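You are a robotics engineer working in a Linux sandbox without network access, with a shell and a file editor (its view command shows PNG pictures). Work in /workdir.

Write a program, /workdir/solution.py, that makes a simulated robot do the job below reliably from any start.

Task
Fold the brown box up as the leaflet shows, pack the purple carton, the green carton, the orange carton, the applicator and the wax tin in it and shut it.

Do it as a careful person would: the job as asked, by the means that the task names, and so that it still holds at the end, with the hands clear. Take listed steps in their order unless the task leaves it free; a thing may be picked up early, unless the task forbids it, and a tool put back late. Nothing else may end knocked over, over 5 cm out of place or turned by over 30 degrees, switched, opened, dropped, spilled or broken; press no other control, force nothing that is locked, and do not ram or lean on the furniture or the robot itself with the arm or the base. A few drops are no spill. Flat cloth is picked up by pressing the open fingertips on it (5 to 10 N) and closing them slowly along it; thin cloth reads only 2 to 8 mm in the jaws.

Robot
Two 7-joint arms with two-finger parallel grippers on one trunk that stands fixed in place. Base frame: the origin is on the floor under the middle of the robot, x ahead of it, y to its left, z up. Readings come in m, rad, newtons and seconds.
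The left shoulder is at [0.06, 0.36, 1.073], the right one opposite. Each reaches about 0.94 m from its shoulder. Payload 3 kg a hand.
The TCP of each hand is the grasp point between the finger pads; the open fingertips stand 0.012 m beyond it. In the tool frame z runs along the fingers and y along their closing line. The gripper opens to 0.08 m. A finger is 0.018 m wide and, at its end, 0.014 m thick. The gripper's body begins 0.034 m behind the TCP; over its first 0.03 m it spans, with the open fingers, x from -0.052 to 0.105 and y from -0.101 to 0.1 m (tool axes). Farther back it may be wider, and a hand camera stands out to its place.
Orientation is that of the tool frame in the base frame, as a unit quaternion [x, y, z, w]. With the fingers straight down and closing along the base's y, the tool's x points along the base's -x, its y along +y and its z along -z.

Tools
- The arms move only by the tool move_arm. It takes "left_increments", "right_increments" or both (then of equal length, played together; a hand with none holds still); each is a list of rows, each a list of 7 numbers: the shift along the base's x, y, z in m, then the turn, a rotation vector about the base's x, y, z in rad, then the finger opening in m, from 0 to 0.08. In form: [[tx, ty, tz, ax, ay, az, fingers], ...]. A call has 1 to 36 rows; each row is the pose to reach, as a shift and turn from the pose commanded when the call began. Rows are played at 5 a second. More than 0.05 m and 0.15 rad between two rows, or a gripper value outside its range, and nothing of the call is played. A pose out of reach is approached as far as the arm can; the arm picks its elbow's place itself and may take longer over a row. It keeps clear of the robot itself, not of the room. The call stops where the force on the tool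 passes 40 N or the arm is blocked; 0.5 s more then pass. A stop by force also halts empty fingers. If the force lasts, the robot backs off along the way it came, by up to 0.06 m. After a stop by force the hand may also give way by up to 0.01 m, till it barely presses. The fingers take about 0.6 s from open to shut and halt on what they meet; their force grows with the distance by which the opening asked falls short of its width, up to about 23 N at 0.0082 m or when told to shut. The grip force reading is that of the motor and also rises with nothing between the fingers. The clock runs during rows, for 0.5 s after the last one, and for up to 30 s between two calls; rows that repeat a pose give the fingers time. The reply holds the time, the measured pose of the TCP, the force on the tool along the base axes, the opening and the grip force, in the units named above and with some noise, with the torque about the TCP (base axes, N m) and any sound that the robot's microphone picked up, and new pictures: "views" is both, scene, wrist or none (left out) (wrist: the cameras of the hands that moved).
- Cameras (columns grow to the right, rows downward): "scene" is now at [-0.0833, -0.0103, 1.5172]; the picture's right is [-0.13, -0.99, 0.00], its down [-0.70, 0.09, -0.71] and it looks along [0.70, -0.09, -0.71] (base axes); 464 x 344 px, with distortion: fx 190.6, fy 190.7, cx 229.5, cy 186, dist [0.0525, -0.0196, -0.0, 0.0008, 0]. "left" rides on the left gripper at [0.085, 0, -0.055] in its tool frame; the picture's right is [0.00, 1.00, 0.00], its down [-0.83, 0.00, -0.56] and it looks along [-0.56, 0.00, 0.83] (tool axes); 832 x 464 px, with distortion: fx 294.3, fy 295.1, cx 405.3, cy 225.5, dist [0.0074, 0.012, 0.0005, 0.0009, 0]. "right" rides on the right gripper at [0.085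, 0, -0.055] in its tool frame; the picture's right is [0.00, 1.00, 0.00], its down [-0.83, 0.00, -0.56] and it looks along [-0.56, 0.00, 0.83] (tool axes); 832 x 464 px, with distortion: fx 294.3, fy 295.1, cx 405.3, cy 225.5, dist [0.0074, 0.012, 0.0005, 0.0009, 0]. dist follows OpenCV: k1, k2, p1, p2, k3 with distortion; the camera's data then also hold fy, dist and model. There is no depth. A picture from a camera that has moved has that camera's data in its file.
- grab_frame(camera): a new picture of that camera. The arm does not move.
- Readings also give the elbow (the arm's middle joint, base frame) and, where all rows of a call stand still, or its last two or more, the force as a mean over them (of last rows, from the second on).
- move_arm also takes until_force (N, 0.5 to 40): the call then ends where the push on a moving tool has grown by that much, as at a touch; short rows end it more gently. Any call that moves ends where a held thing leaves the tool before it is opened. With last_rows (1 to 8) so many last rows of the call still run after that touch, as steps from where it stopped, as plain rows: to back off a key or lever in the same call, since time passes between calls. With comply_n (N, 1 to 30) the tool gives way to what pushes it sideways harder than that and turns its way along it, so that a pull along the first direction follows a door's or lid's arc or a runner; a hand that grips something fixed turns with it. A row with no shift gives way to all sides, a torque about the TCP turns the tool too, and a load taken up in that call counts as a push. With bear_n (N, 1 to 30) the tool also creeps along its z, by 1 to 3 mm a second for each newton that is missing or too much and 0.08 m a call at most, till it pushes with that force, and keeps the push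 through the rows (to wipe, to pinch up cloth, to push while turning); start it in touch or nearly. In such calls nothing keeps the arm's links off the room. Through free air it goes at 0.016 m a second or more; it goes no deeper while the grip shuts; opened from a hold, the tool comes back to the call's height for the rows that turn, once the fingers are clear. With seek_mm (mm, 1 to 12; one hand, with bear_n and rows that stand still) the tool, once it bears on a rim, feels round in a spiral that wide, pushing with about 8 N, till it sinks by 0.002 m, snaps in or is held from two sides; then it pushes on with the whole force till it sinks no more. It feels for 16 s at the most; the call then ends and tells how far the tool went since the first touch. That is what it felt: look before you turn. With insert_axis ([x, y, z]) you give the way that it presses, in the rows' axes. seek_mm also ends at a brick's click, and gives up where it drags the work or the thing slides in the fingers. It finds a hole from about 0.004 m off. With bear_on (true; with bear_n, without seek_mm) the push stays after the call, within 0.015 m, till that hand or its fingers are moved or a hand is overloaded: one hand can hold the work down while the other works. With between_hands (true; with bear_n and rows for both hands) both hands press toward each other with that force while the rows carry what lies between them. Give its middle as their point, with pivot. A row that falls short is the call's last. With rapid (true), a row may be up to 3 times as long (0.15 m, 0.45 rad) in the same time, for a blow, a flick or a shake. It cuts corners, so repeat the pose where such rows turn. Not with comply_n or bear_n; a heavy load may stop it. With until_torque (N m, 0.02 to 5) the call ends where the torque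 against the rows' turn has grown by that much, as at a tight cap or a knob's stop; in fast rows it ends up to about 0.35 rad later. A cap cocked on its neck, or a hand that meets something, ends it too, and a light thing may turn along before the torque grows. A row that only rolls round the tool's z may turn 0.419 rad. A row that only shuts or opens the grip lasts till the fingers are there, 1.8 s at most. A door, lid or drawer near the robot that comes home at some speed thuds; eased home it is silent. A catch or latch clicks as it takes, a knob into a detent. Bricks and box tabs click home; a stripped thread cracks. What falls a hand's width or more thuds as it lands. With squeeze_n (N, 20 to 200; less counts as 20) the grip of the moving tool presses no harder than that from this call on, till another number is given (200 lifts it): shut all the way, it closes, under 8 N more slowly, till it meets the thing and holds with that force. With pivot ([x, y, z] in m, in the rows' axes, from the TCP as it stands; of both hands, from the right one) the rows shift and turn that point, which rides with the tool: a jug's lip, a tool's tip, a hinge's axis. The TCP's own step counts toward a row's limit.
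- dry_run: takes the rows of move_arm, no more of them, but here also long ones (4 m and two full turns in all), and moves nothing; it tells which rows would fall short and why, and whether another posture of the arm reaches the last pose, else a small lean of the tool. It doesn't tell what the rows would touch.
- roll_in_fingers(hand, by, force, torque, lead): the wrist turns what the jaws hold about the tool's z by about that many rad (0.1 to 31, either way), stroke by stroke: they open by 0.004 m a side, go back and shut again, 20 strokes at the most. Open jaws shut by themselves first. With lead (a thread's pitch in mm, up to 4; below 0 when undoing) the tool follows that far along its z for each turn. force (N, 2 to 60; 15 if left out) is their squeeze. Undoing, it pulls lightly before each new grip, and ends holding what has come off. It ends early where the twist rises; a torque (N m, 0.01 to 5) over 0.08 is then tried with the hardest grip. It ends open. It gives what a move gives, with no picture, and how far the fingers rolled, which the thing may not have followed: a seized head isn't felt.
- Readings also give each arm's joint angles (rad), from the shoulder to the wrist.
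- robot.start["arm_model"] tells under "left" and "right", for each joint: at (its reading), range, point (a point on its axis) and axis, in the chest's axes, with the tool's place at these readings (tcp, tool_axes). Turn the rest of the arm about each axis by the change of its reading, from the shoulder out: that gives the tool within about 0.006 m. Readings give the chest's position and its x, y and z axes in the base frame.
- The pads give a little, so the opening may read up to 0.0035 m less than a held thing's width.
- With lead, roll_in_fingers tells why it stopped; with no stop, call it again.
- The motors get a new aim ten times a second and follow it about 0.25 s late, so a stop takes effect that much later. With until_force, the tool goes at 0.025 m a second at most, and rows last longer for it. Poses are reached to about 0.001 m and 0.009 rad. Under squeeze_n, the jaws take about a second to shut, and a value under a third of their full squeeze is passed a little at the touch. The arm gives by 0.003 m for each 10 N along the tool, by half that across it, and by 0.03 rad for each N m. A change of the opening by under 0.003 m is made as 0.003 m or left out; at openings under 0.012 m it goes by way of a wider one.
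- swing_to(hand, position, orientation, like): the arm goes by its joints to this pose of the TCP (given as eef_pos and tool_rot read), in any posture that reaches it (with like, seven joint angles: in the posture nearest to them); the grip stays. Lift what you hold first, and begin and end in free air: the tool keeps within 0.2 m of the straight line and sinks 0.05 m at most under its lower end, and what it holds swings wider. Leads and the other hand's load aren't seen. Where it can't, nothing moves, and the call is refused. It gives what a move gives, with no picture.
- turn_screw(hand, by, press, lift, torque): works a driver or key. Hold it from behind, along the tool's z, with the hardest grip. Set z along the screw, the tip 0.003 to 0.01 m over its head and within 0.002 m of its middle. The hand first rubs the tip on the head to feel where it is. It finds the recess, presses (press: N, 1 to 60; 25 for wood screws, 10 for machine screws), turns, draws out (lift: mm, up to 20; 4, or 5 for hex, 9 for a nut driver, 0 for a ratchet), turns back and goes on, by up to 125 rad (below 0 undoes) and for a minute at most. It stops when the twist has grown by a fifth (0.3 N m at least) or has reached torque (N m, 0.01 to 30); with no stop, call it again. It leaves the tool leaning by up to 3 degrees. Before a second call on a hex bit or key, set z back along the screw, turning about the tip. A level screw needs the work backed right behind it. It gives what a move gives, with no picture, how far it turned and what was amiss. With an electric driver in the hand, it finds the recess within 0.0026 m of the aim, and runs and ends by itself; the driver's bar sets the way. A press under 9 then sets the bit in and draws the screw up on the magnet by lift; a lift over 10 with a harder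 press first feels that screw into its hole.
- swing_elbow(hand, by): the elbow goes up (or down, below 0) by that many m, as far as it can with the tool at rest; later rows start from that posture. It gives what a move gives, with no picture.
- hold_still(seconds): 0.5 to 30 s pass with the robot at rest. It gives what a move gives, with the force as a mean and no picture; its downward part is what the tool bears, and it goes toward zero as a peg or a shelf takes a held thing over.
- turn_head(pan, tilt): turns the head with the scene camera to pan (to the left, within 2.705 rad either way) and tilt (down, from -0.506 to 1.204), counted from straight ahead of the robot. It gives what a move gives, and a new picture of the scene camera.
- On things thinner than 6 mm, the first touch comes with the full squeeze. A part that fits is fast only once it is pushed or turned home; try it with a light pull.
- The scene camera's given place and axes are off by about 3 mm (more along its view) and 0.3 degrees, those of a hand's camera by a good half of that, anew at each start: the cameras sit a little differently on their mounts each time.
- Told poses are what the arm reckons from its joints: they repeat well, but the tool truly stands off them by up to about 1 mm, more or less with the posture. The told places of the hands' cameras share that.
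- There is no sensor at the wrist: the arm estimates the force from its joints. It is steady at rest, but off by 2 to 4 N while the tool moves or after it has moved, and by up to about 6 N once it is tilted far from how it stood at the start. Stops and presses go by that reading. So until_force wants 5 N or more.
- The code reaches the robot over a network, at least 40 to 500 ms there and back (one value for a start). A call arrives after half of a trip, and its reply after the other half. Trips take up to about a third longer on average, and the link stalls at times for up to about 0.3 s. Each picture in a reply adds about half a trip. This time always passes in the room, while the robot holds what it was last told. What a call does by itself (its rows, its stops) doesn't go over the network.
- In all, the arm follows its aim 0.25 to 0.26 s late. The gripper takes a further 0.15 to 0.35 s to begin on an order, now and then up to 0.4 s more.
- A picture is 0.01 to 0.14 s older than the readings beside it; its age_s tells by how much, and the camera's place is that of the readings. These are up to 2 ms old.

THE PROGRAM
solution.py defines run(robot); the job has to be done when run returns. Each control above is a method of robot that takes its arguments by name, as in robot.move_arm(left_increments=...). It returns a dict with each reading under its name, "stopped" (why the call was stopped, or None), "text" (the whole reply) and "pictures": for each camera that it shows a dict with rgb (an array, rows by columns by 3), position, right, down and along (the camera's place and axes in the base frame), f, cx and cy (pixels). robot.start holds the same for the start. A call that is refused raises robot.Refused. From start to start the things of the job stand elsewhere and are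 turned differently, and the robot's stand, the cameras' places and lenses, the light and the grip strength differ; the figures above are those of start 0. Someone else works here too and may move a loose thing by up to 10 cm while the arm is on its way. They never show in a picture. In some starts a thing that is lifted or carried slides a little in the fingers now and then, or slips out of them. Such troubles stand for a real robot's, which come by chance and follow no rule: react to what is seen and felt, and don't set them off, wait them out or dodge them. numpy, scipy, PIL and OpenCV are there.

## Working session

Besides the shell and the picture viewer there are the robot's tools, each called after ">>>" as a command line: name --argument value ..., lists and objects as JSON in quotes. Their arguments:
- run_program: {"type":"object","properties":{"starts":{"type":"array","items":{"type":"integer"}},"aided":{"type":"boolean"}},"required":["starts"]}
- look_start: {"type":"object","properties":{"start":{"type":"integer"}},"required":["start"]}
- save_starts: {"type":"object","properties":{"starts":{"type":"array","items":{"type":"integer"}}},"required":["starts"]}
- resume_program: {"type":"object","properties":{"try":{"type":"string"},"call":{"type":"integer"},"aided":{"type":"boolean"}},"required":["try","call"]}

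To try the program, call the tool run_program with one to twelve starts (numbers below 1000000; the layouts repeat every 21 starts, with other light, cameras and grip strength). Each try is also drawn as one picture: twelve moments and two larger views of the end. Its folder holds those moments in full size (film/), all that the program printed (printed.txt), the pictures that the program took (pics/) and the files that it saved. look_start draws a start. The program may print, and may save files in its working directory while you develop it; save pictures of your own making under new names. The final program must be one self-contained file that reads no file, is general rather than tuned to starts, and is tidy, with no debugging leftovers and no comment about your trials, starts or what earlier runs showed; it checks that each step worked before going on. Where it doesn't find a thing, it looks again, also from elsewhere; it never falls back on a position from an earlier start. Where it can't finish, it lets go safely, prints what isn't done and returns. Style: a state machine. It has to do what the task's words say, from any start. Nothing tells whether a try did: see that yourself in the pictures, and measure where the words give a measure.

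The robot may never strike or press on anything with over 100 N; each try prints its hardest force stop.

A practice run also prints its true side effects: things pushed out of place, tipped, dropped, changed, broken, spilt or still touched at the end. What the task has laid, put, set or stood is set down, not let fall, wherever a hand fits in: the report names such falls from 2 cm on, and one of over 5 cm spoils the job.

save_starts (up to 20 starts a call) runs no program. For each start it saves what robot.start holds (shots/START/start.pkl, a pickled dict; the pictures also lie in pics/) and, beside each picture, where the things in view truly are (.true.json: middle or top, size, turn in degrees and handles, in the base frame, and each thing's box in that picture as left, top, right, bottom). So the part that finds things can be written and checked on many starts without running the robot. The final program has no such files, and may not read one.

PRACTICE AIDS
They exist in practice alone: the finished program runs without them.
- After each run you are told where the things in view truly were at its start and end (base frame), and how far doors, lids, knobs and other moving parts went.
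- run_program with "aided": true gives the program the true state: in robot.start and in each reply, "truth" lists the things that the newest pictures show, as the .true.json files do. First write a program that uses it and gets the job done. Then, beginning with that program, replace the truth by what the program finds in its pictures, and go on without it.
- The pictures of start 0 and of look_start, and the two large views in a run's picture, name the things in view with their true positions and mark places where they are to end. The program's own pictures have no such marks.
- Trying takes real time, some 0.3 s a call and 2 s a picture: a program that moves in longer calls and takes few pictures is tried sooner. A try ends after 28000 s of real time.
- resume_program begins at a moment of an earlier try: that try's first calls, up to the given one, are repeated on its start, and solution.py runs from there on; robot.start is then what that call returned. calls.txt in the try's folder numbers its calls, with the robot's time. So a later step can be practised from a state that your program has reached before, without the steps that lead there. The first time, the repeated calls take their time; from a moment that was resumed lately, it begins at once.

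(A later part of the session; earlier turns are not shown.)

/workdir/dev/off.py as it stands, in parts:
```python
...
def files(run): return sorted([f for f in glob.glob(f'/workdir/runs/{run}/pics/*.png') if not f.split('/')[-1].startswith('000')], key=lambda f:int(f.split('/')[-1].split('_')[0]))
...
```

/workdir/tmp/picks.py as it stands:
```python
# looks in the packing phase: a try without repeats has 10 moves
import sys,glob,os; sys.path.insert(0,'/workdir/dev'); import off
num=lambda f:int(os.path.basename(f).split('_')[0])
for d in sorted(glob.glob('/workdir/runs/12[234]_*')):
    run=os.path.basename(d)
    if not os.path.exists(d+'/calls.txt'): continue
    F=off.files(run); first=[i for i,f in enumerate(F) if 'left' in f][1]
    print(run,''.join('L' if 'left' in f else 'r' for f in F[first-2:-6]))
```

View /workdir/runs/125_start94/film.png

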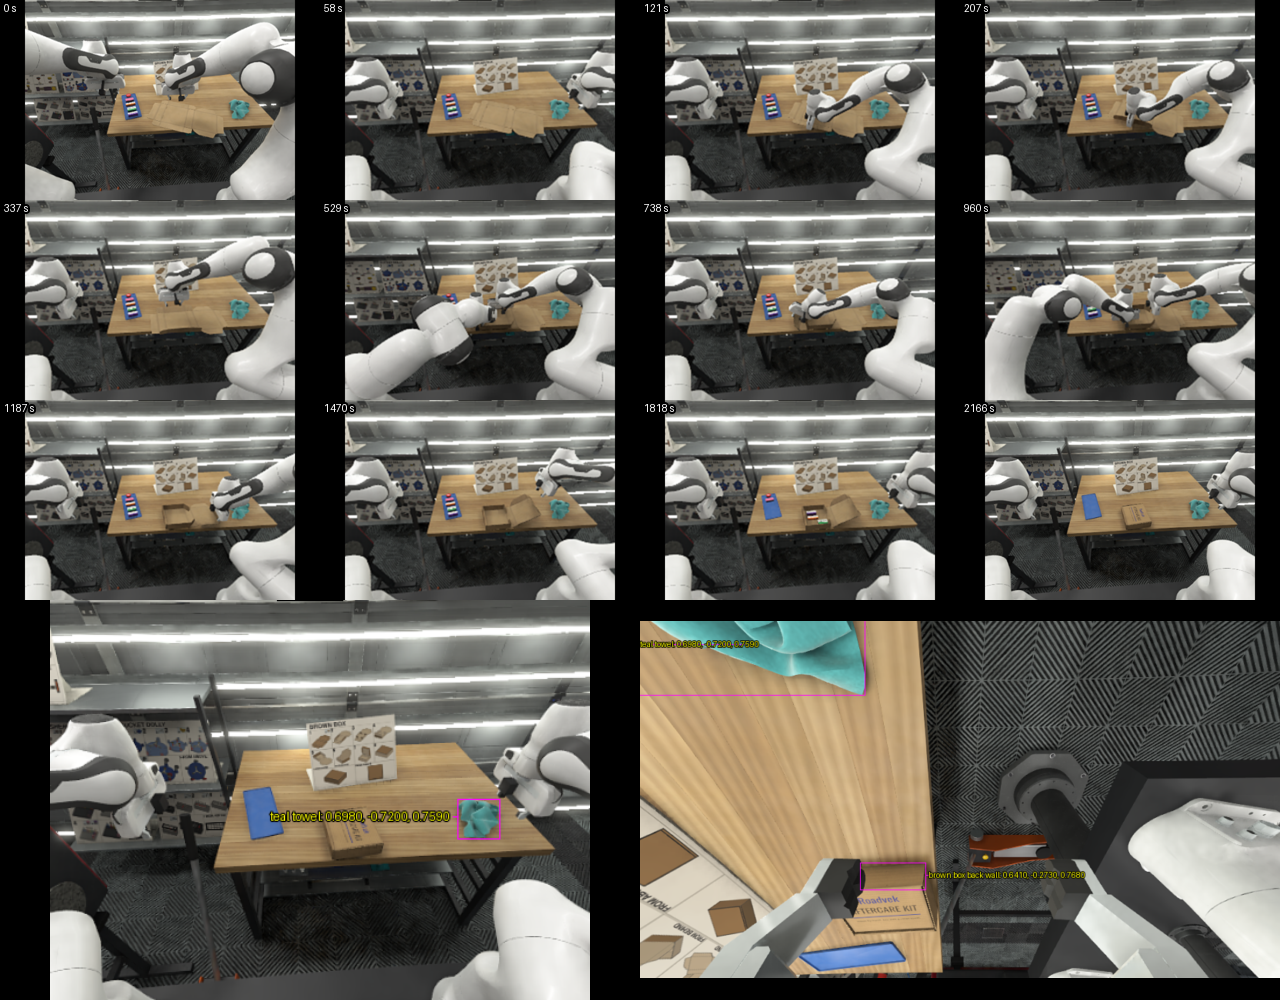

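View /workdir/runs/125_start112/film.png

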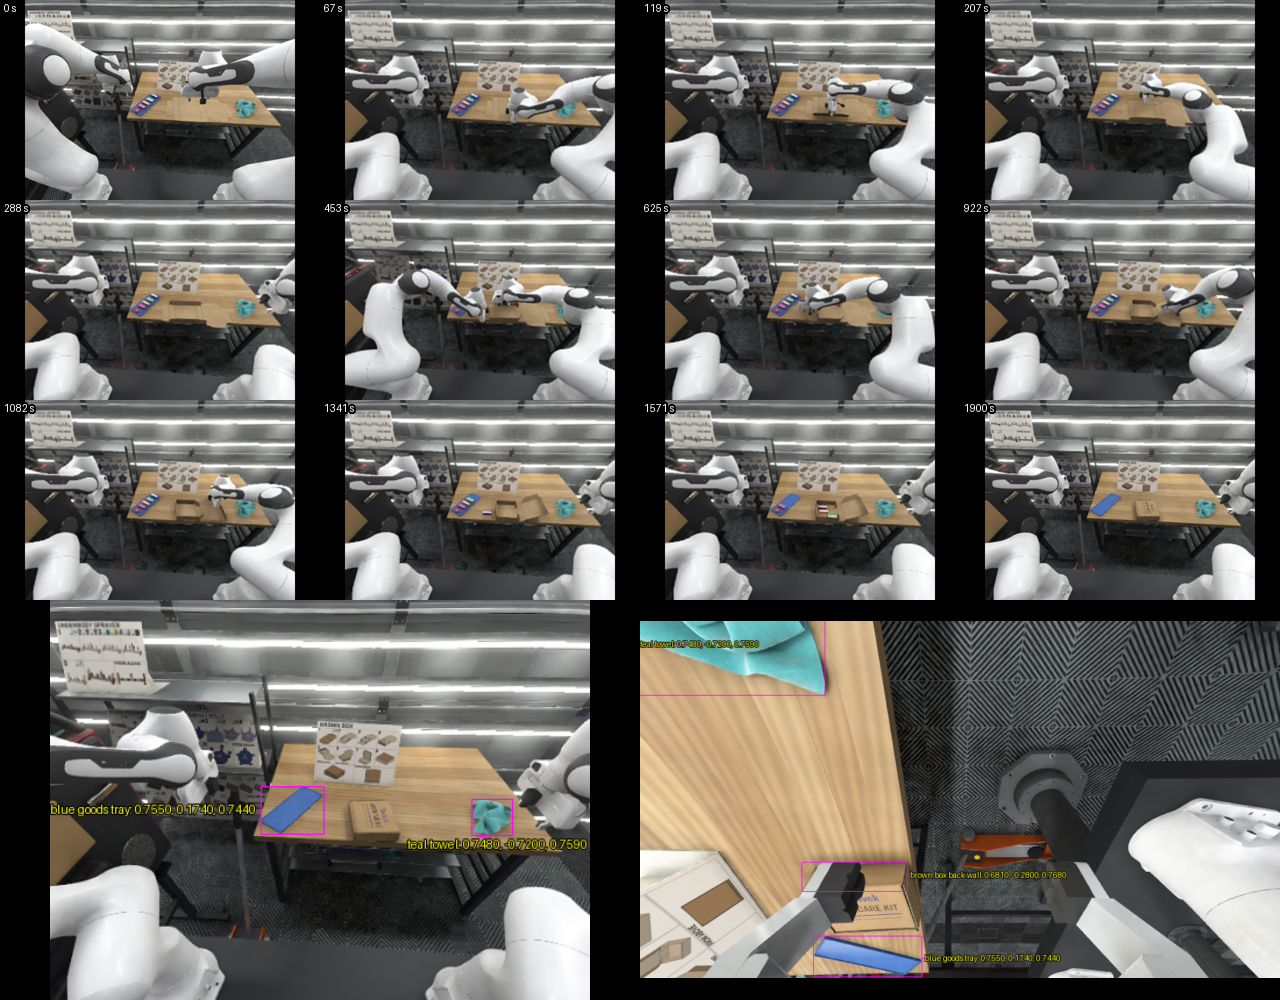

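View /workdir/tmp/ends_a.png

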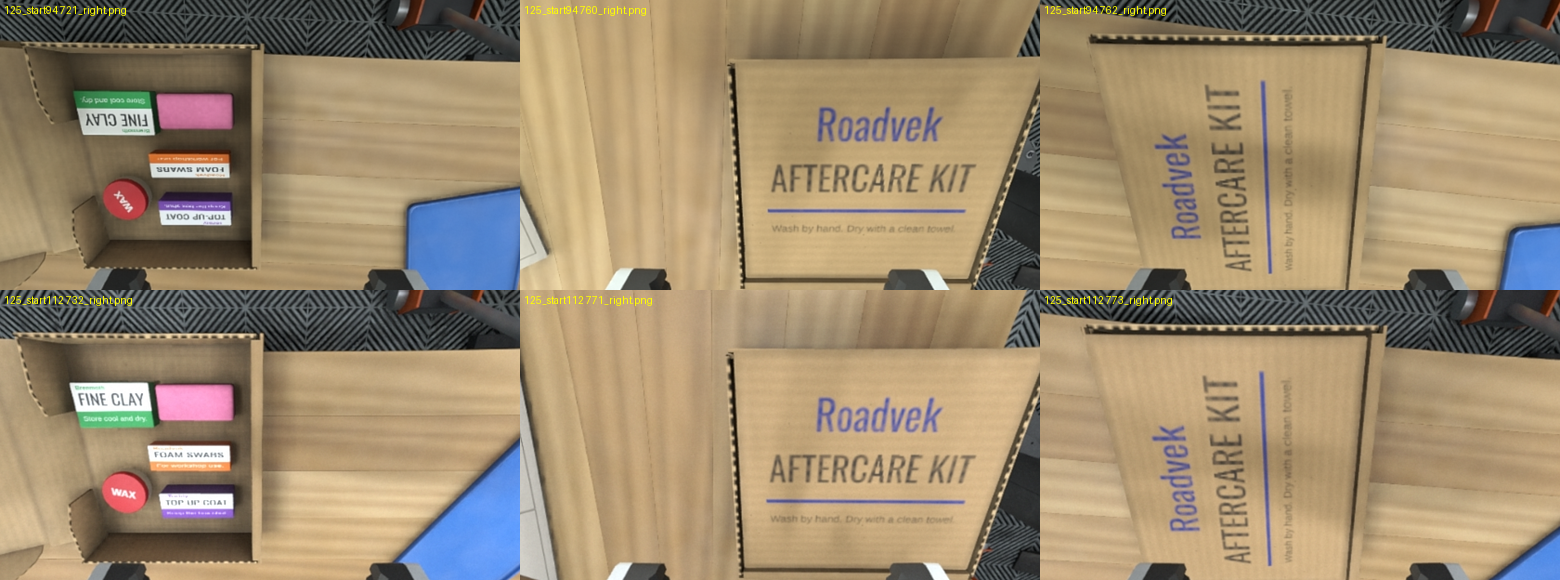

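```bash
cd /workdir; sed 's/12\[234\]/12[2345]/' tmp/picks.py > tmp/picks2.py; python3 tmp/picks2.py; cmp solution.py keep/final_v5.py && echo same
```

```text
122_start77 rrLLrrLrrrLLrrLrrrLLrrLrrrLLrrLrrrLLrrrrr
122_start78 rrLrrrLrrrLLrrLrrrLLrrLrrrLLrrrrr
122_start79 rrLLrrLrrrLLrrLrrrLLrrLrrrLLrrLrrrLLrrrrr
122_start80 rrLLrrLLrrLrrrLLrrLrrrLLrrLrrrLLrrLrrrLLrrLrrrrr
122_start81 rrLLrrLrrrLLrrLLrrLrrrLLrrLrrrLLrrLrrrLLrrrrr
122_start82 rrLrrrrrLrrrrrLrrrrrLrrrrrLrrrrr
122_start83 rrLLrrLrrrLLrrLrrrLLrrLrrrLLrrLrrrLLrrrrr
122_start85 rrLLrrLrrrLLrrLrrrLLrrLrrrLLrrLrrrLLrrrrr
122_start86 rrLLrrLrrrLLrrLrrrLLrrLrrrLLrrLLrrLrrrLLrrrrr
122_start88 rrLrrrLrrrLLrrLrrrLLLrrLrrrLLrrrrr
123_start108 rrLrrrrrLrrrrrLrrrrrrrrrrr
123_start126 rrLLrrLrrrLLrrrrrLrrrrrLrrrrrLrrrrr
123_start89 rrLrrrLrrrLrrrLLrrLrrrLLrrrrr
123_start90 rrLLrrrrrLrrrrrLrrrrrLrrrrrLrrrrr
123_start92 rrLLrrLrrrLLrrLrrrLLrrLrrrLLrrLrrrLLrrrrr
123_start93 rrLrrrLLrrLrrrLLrrLrrrLLrrLrrrLLrrrrr
123_start95 rrLLLrrLrrrLLrrLrrrLLrrLLrrLrrrLLrrLrrrLLrrrrr
123_start96 rrLLrrLrrrrrLrrrrrLrrrrrLrrrrrLrrrrr
123_start97 rrLLrrLrrrLLLrrLrrrLLrrLrrrLLrrLrrrLLrrrrr
124_start115 rrLLrrLrrrLLrrLrrrLLrrLrrrLLrrLrrrLLrrrrr
124_start133 rrLLrrLrrrLLrrLrrrLLrrLrrrLLrrLrrrLLrrrrr
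125_start112 rrLLrrLrrrLLrrLrrrLLrrLrrrLLrrLrrrLrrrLLrrrrr
125_start94 rrLLrrLrrrLLrrLrrrLLrrLrrrLLrrLrrrLLrrrrr
same
```

```bash
cd /workdir; sed -n '/^class Packer/,/^class /p' solution.py | head -190; ls runs/125_start112; sed -n '560,575p' runs/125_start112/calls.txt | cut -c1-260; ls runs/125_start112/pics | grep png | tail -55 | tr '\n' ' '
```

```text
class Packer:
    """Picks goods up and sets them down."""

    def __init__(self, arms, eyes):
        self.arms, self.eyes = arms, eyes
        self.unplaced = set()   # the goods that were taken up and have not been set down since

    def approach(self, good, grasp, box, others):
        """Looks at the good from close by. Gives the grasp for where it lies now.

        A fallen good may lean or lie behind a wall; one picture then only tells how it lies across the jaws.
        """
        hand = grasp.hand
        self.arms.park(OTHER[hand])
        for _ in range(3):
            self.arms.travel(hand, grasp.tip - grasp.turn.apply(UP * 0.07), grasp.turn, 80)
            seen = self.eyes.find_good(good.name, [self.eyes.view(hand)], box, good.foot)
            if good.name in self.eyes.fallen:
                seen, across = seen or good, unit(grasp.turn.apply([0, 1, 0]) * [1, 1, 0])
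                seen = good._replace(foot=good.foot + across * ((seen.foot - good.foot) @ across), yaw=seen.yaw)
            grasp = seen and plan_grasp([hand], seen, box, others)
            if not grasp:
                break
            if np.linalg.norm(seen.foot - good.foot) < 0.012:
                return grasp
            good = seen
        raise Setback(f'the {good.name} is not where it was')

    def pick(self, grasp):
        arms, hand, good, back = self.arms, grasp.hand, grasp.good, -grasp.turn.apply(UP)
        arms.must(hand, *[(grasp.tip + back * 0.045, grasp.turn, grasp.opening)] * 3)
        down = arms.move(hand, (grasp.tip, grasp.turn), step=0.004, until_force=10)
        if not down and good.name not in self.unplaced:     # one that leans may meet the palm
            raise Setback(f'the fingers met something beside the {good.name}')
        arms.set_jaws(hand, 0)
        if not 0.5 * good.size[1] < arms.gap(hand) < good.size[1] + 8:
            raise Setback(f'the {good.name} is not between the fingers')
        self.unplaced.add(good.name)
        self.carry(grasp, (arms.aim[hand][0] + back * 0.03, grasp.turn), step=0.01)

    def carry(self, grasp, *waypoints, **options):
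        """Moves with the good, and on if it slides in the fingers. Tells whether it arrived."""
        for _ in range(3):
            arrived = self.arms.move(grasp.hand, *waypoints, laden=True, **options)
            if self.arms.gap(grasp.hand) < 0.4 * min(grasp.good.size[:2]):
                raise Setback(f'the {grasp.good.name} slipped out')
            if arrived:
                return True
            waypoints = waypoints[-1:]
        return False

    def put(self, grasp, foot, turn, lift, room=12, slack=0.05):
        """Carries the good so far above where it lay, and lowers it until it touches down.

        If that is more than the slack too early, the good stays in the hand. Tells whether it was set down.
        """
        arms, hand, good, tip = self.arms, grasp.hand, grasp.good, foot + UP * grasp.height
        here, here_turn = arms.aim[hand]
        above = np.array([*tip[:2], max(grasp.tip[2] + lift, here[2])])
        if not (self.carry(grasp, (np.array([*here[:2], above[2]]), here_turn))
                and self.carry(grasp, (above, turn), step=0.03)):
            return False
        arms.move(hand, (tip - UP * 0.003, turn), step=0.003, laden=True, until_force=7)
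        tip, too_early = arms.tip(hand), arms.tip(hand)[2] > tip[2] + slack
        if too_early or arms.gap(hand) < 0.4 * min(good.size[:2]):
            self.carry(grasp, (above, turn), step=0.02)
            return False
        arms.must(hand, *[(tip, turn, min(good.size[1] + room, 80))] * 4, (tip - turn.apply(UP * 0.03), turn),
                  (tip + UP * 0.11, turn), step=0.02)
        self.unplaced.discard(good.name)
        return True

    def pack(self, good, grasp, box, others):
        """Puts the good in the box if the right hand has it level and across; else lays it ready for that."""
        grasp = self.approach(good, grasp, box, others)
        self.pick(grasp)
        good = grasp.good
        ready = grasp.hand == RIGHT and good.size[0] >= good.size[1] and good.foot[2] < TABLE + 0.008
        if ready and self.put(grasp, *plan_place(grasp, box, others), 0.074, room=6, slack=0.012):
            return
        lift = 0.074 if box.local(good.foot)[1] > -150 else 0.042
        if not self.put(grasp, *plan_relay(grasp, box, others), lift):
            self.put(grasp, grasp.tip - UP * grasp.height, grasp.turn, lift)
            raise Setback(f'no room to set the {good.name} down')


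# ---------------------------------------------------------------------------- the job

class State(enum.Enum):
calls.txt
film
film.png
pics
printed.txt
solution.py
560 1497.1 s move_arm
561 1499.3 s move_arm
562 1503.1 s move_arm
563 1506.2 s move_arm
564 1509.6 s move_arm
565 1513.8 s move_arm
566 1513.9 s grab_frame
567 1517.9 s move_arm
568 1518.0 s grab_frame
569 1525.9 s move_arm
570 1529.5 s move_arm
571 1529.6 s grab_frame
572 1534.0 s move_arm
573 1538.2 s move_arm
574 1538.3 s grab_frame
575 1539.7 s move_arm
511_right.png 513_right.png 526_right.png 528_right.png 530_right.png 532_right.png 535_left.png 537_left.png 548_right.png 550_right.png 554_left.png 558_right.png 568_right.png 570_right.png 573_left.png 575_left.png 587_right.png 589_right.png 592_left.png 595_right.png 605_right.png 607_right.png 610_left.png 613_left.png 624_right.png 626_right.png 629_left.png 632_right.png 642_right.png 644_right.png 648_left.png 650_left.png 661_right.png 663_right.png 666_left.png 669_right.png 677_right.png 679_right.png 683_left.png 687_right.png 697_right.png 699_right.png 702_left.png 704_left.png 715_right.png 717_right.png 720_right.png 730_right.png 732_right.png 734_right.png 736_right.png 762_right.png 764_right.png 771_right.png 773_right.png 
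```

```bash
cd /workdir; cat > tmp/repeats.py <<'E'
import sys,os,cv2,numpy as np; sys.path.insert(0,'/workdir/dev'); import off
num=lambda f:int(os.path.basename(f).split('_')[0])
for run in ['122_start80','122_start81','122_start86','123_start95','125_start112']:
    F=off.files(run); first=[i for i,f in enumerate(F) if 'left' in f][1]
    print(run,' '.join(('L' if 'left' in f else 'r')+str(num(f)) for f in F[first-2:-6]))
E
python3 tmp/repeats.py
```

```text
122_start80 r658 r660 L663 L665 r675 r677 L680 L682 r693 r695 L698 r701 r712 r714 L717 L719 r730 r732 L735 r739 r749 r751 L754 L756 r767 r769 L772 r776 r786 r788 L791 L793 r804 r806 L809 r812 r823 r825 L828 L830 r838 r840 L843 r854 r857 r859 r869 r871
122_start81 r536 r538 L541 L543 r555 r557 L560 r564 r574 r576 L580 L582 r589 r591 L594 L596 r607 r610 L613 r616 r626 r628 L631 L633 r645 r647 L650 r653 r663 r665 L668 L670 r682 r684 L687 r691 r701 r703 L706 L709 r720 r722 r724 r734 r736
122_start86 r554 r556 L559 L561 r572 r574 L577 r581 r591 r593 L596 L598 r610 r612 L615 r618 r628 r630 L633 L635 r647 r649 L652 r655 r665 r667 L670 L672 r681 r683 L686 L688 r699 r701 L704 r707 r718 r720 L723 L726 r740 r742 r745 r755 r757
123_start95 r531 r533 L536 L538 L541 r552 r554 L557 r560 r570 r573 L576 L578 r589 r591 L594 r597 r608 r610 L613 L615 r622 r624 L627 L629 r641 r643 L646 r649 r659 r661 L664 L666 r678 r680 L683 r686 r696 r698 L702 L704 r715 r717 r719 r729 r731
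125_start112 r530 r532 L535 L537 r548 r550 L554 r558 r568 r570 L573 L575 r587 r589 L592 r595 r605 r607 L610 L613 r624 r626 L629 r632 r642 r644 L648 L650 r661 r663 L666 r669 r677 r679 L683 r687 r697 r699 L702 L704 r715 r717 r720 r730 r732
```

```bash
cd /workdir; cat > tmp/repeats2.py <<'E'
import sys,os,cv2,numpy as np; sys.path.insert(0,'/workdir/dev'); import off
num=lambda f:int(os.path.basename(f).split('_')[0])
S={'122_start80':[663,665,680,682],'122_start80 ':[828,830,843,854],'122_start81':[580,582,594,596],'122_start86':[670,672,686,688],'123_start95':[613,615,627,629],'125_start112':[669,679,683,687]}
rows=[]
for run,ns in S.items():
    F={num(f):f for f in off.files(run.strip())}
    r=[]
    for n in ns:
        f=F[n]; f=f if f.endswith('.png') else os.path.splitext(f)[0]+'.png'
        im=cv2.resize(cv2.imread(f),(480,268),interpolation=cv2.INTER_AREA)
        cv2.putText(im,run+' '+os.path.basename(f),(4,14),0,0.45,(0,255,255),1); r.append(im)
    rows.append(np.hstack(r))
cv2.imwrite('tmp/repeats.png',np.vstack(rows))
E
python3 tmp/repeats2.py
```

```text
(no output)
```

View /workdir/tmp/repeats.png

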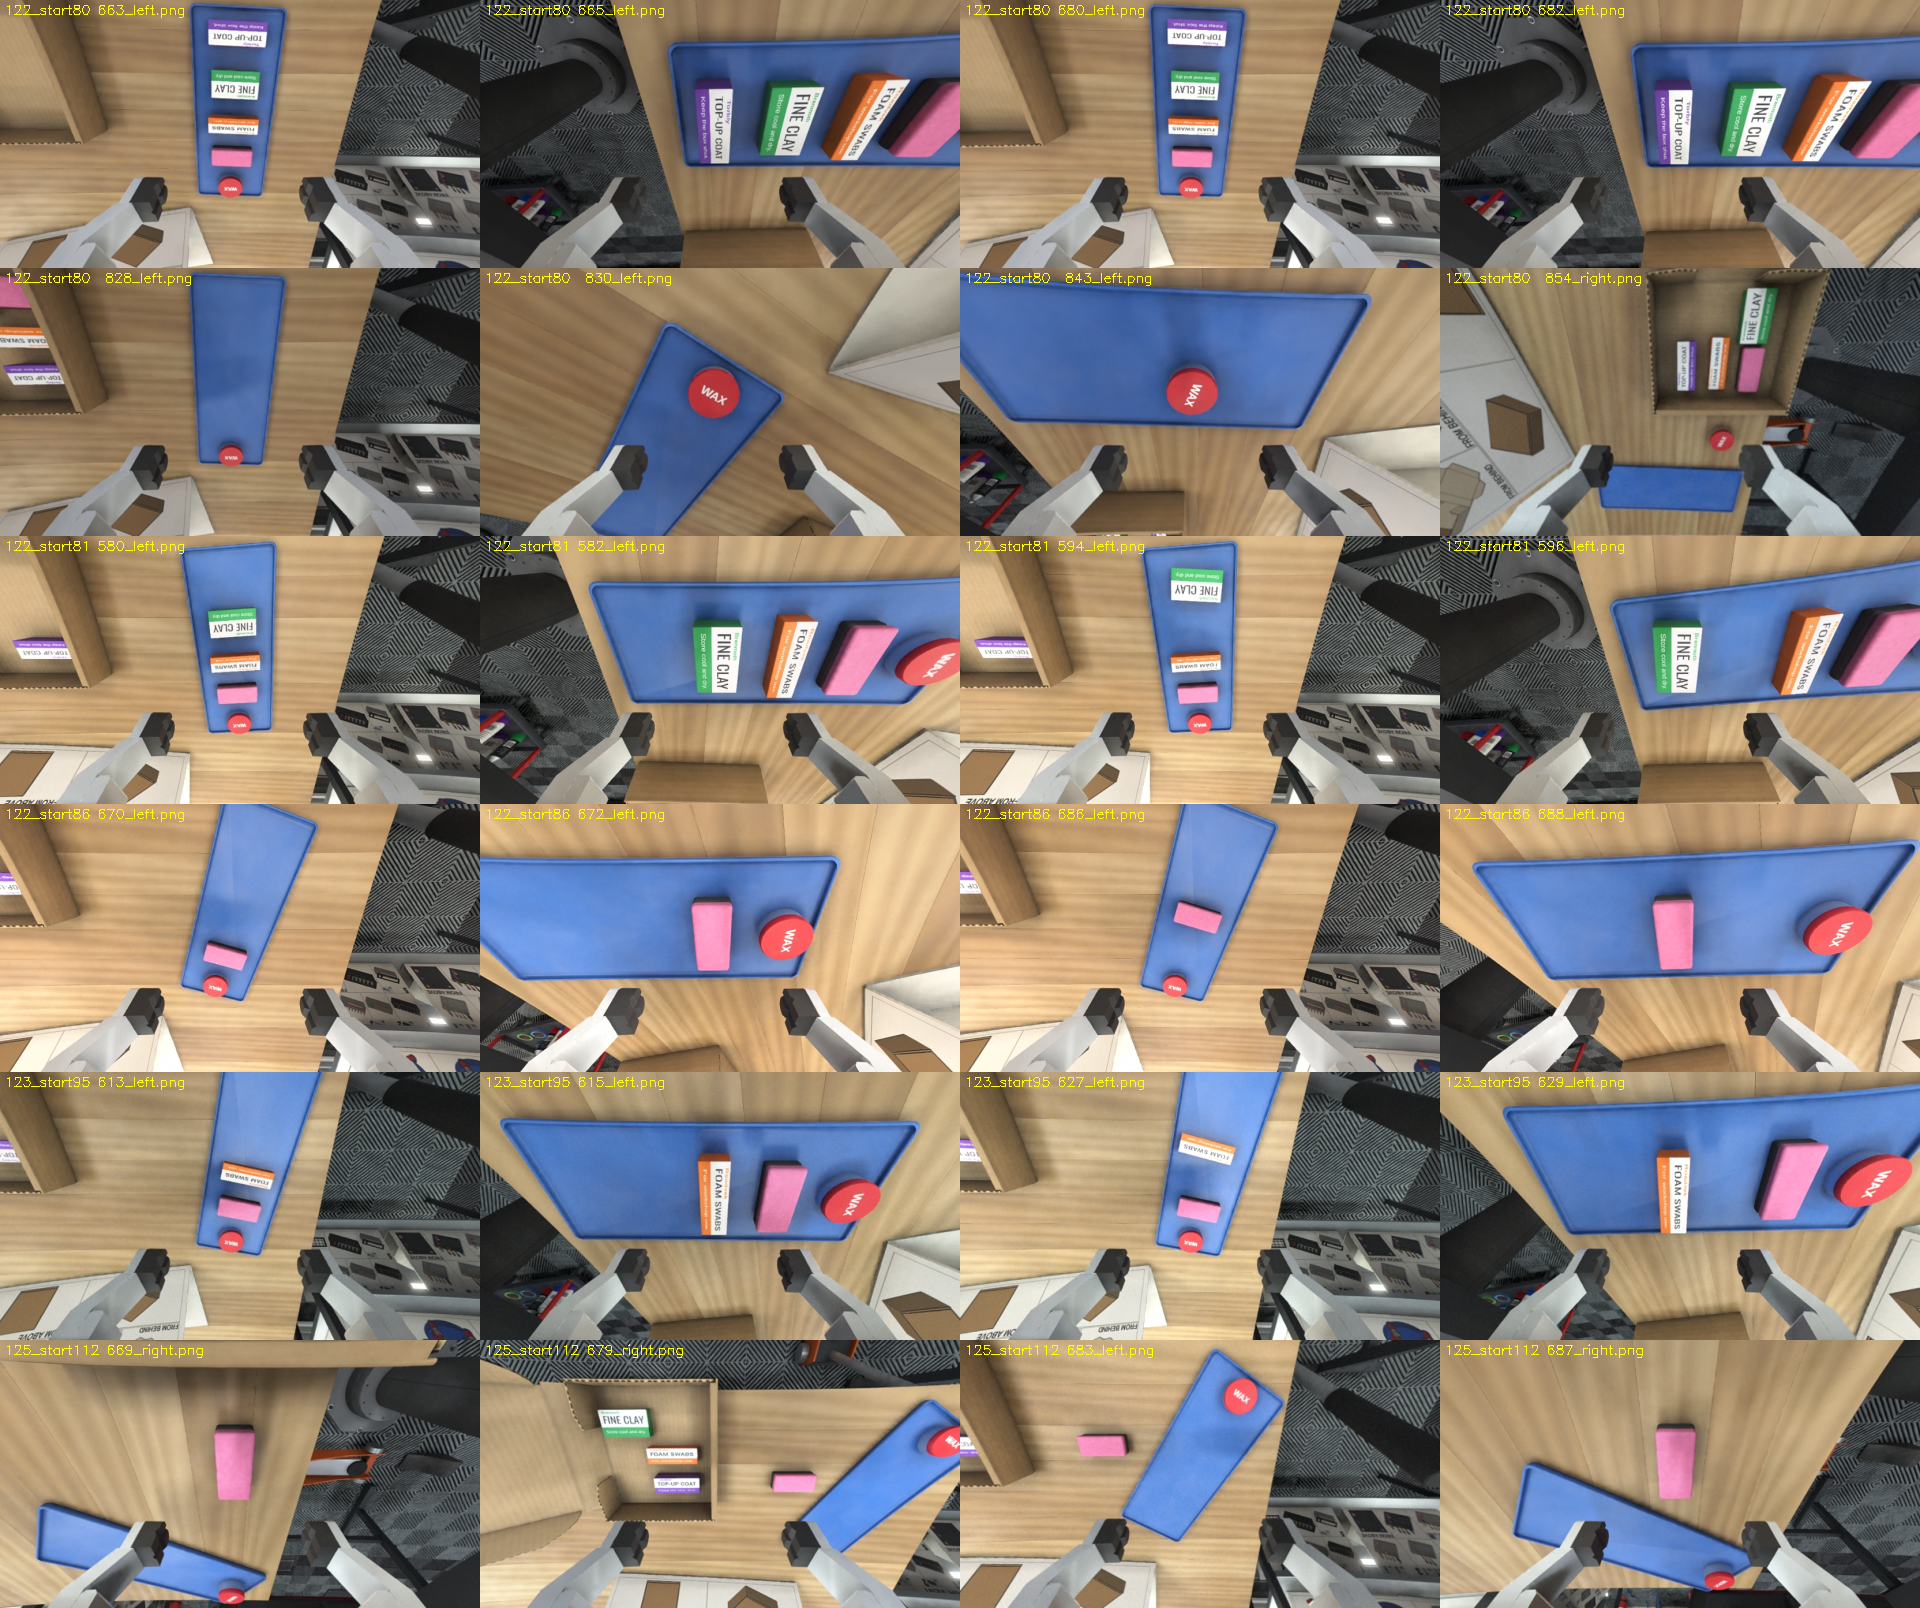

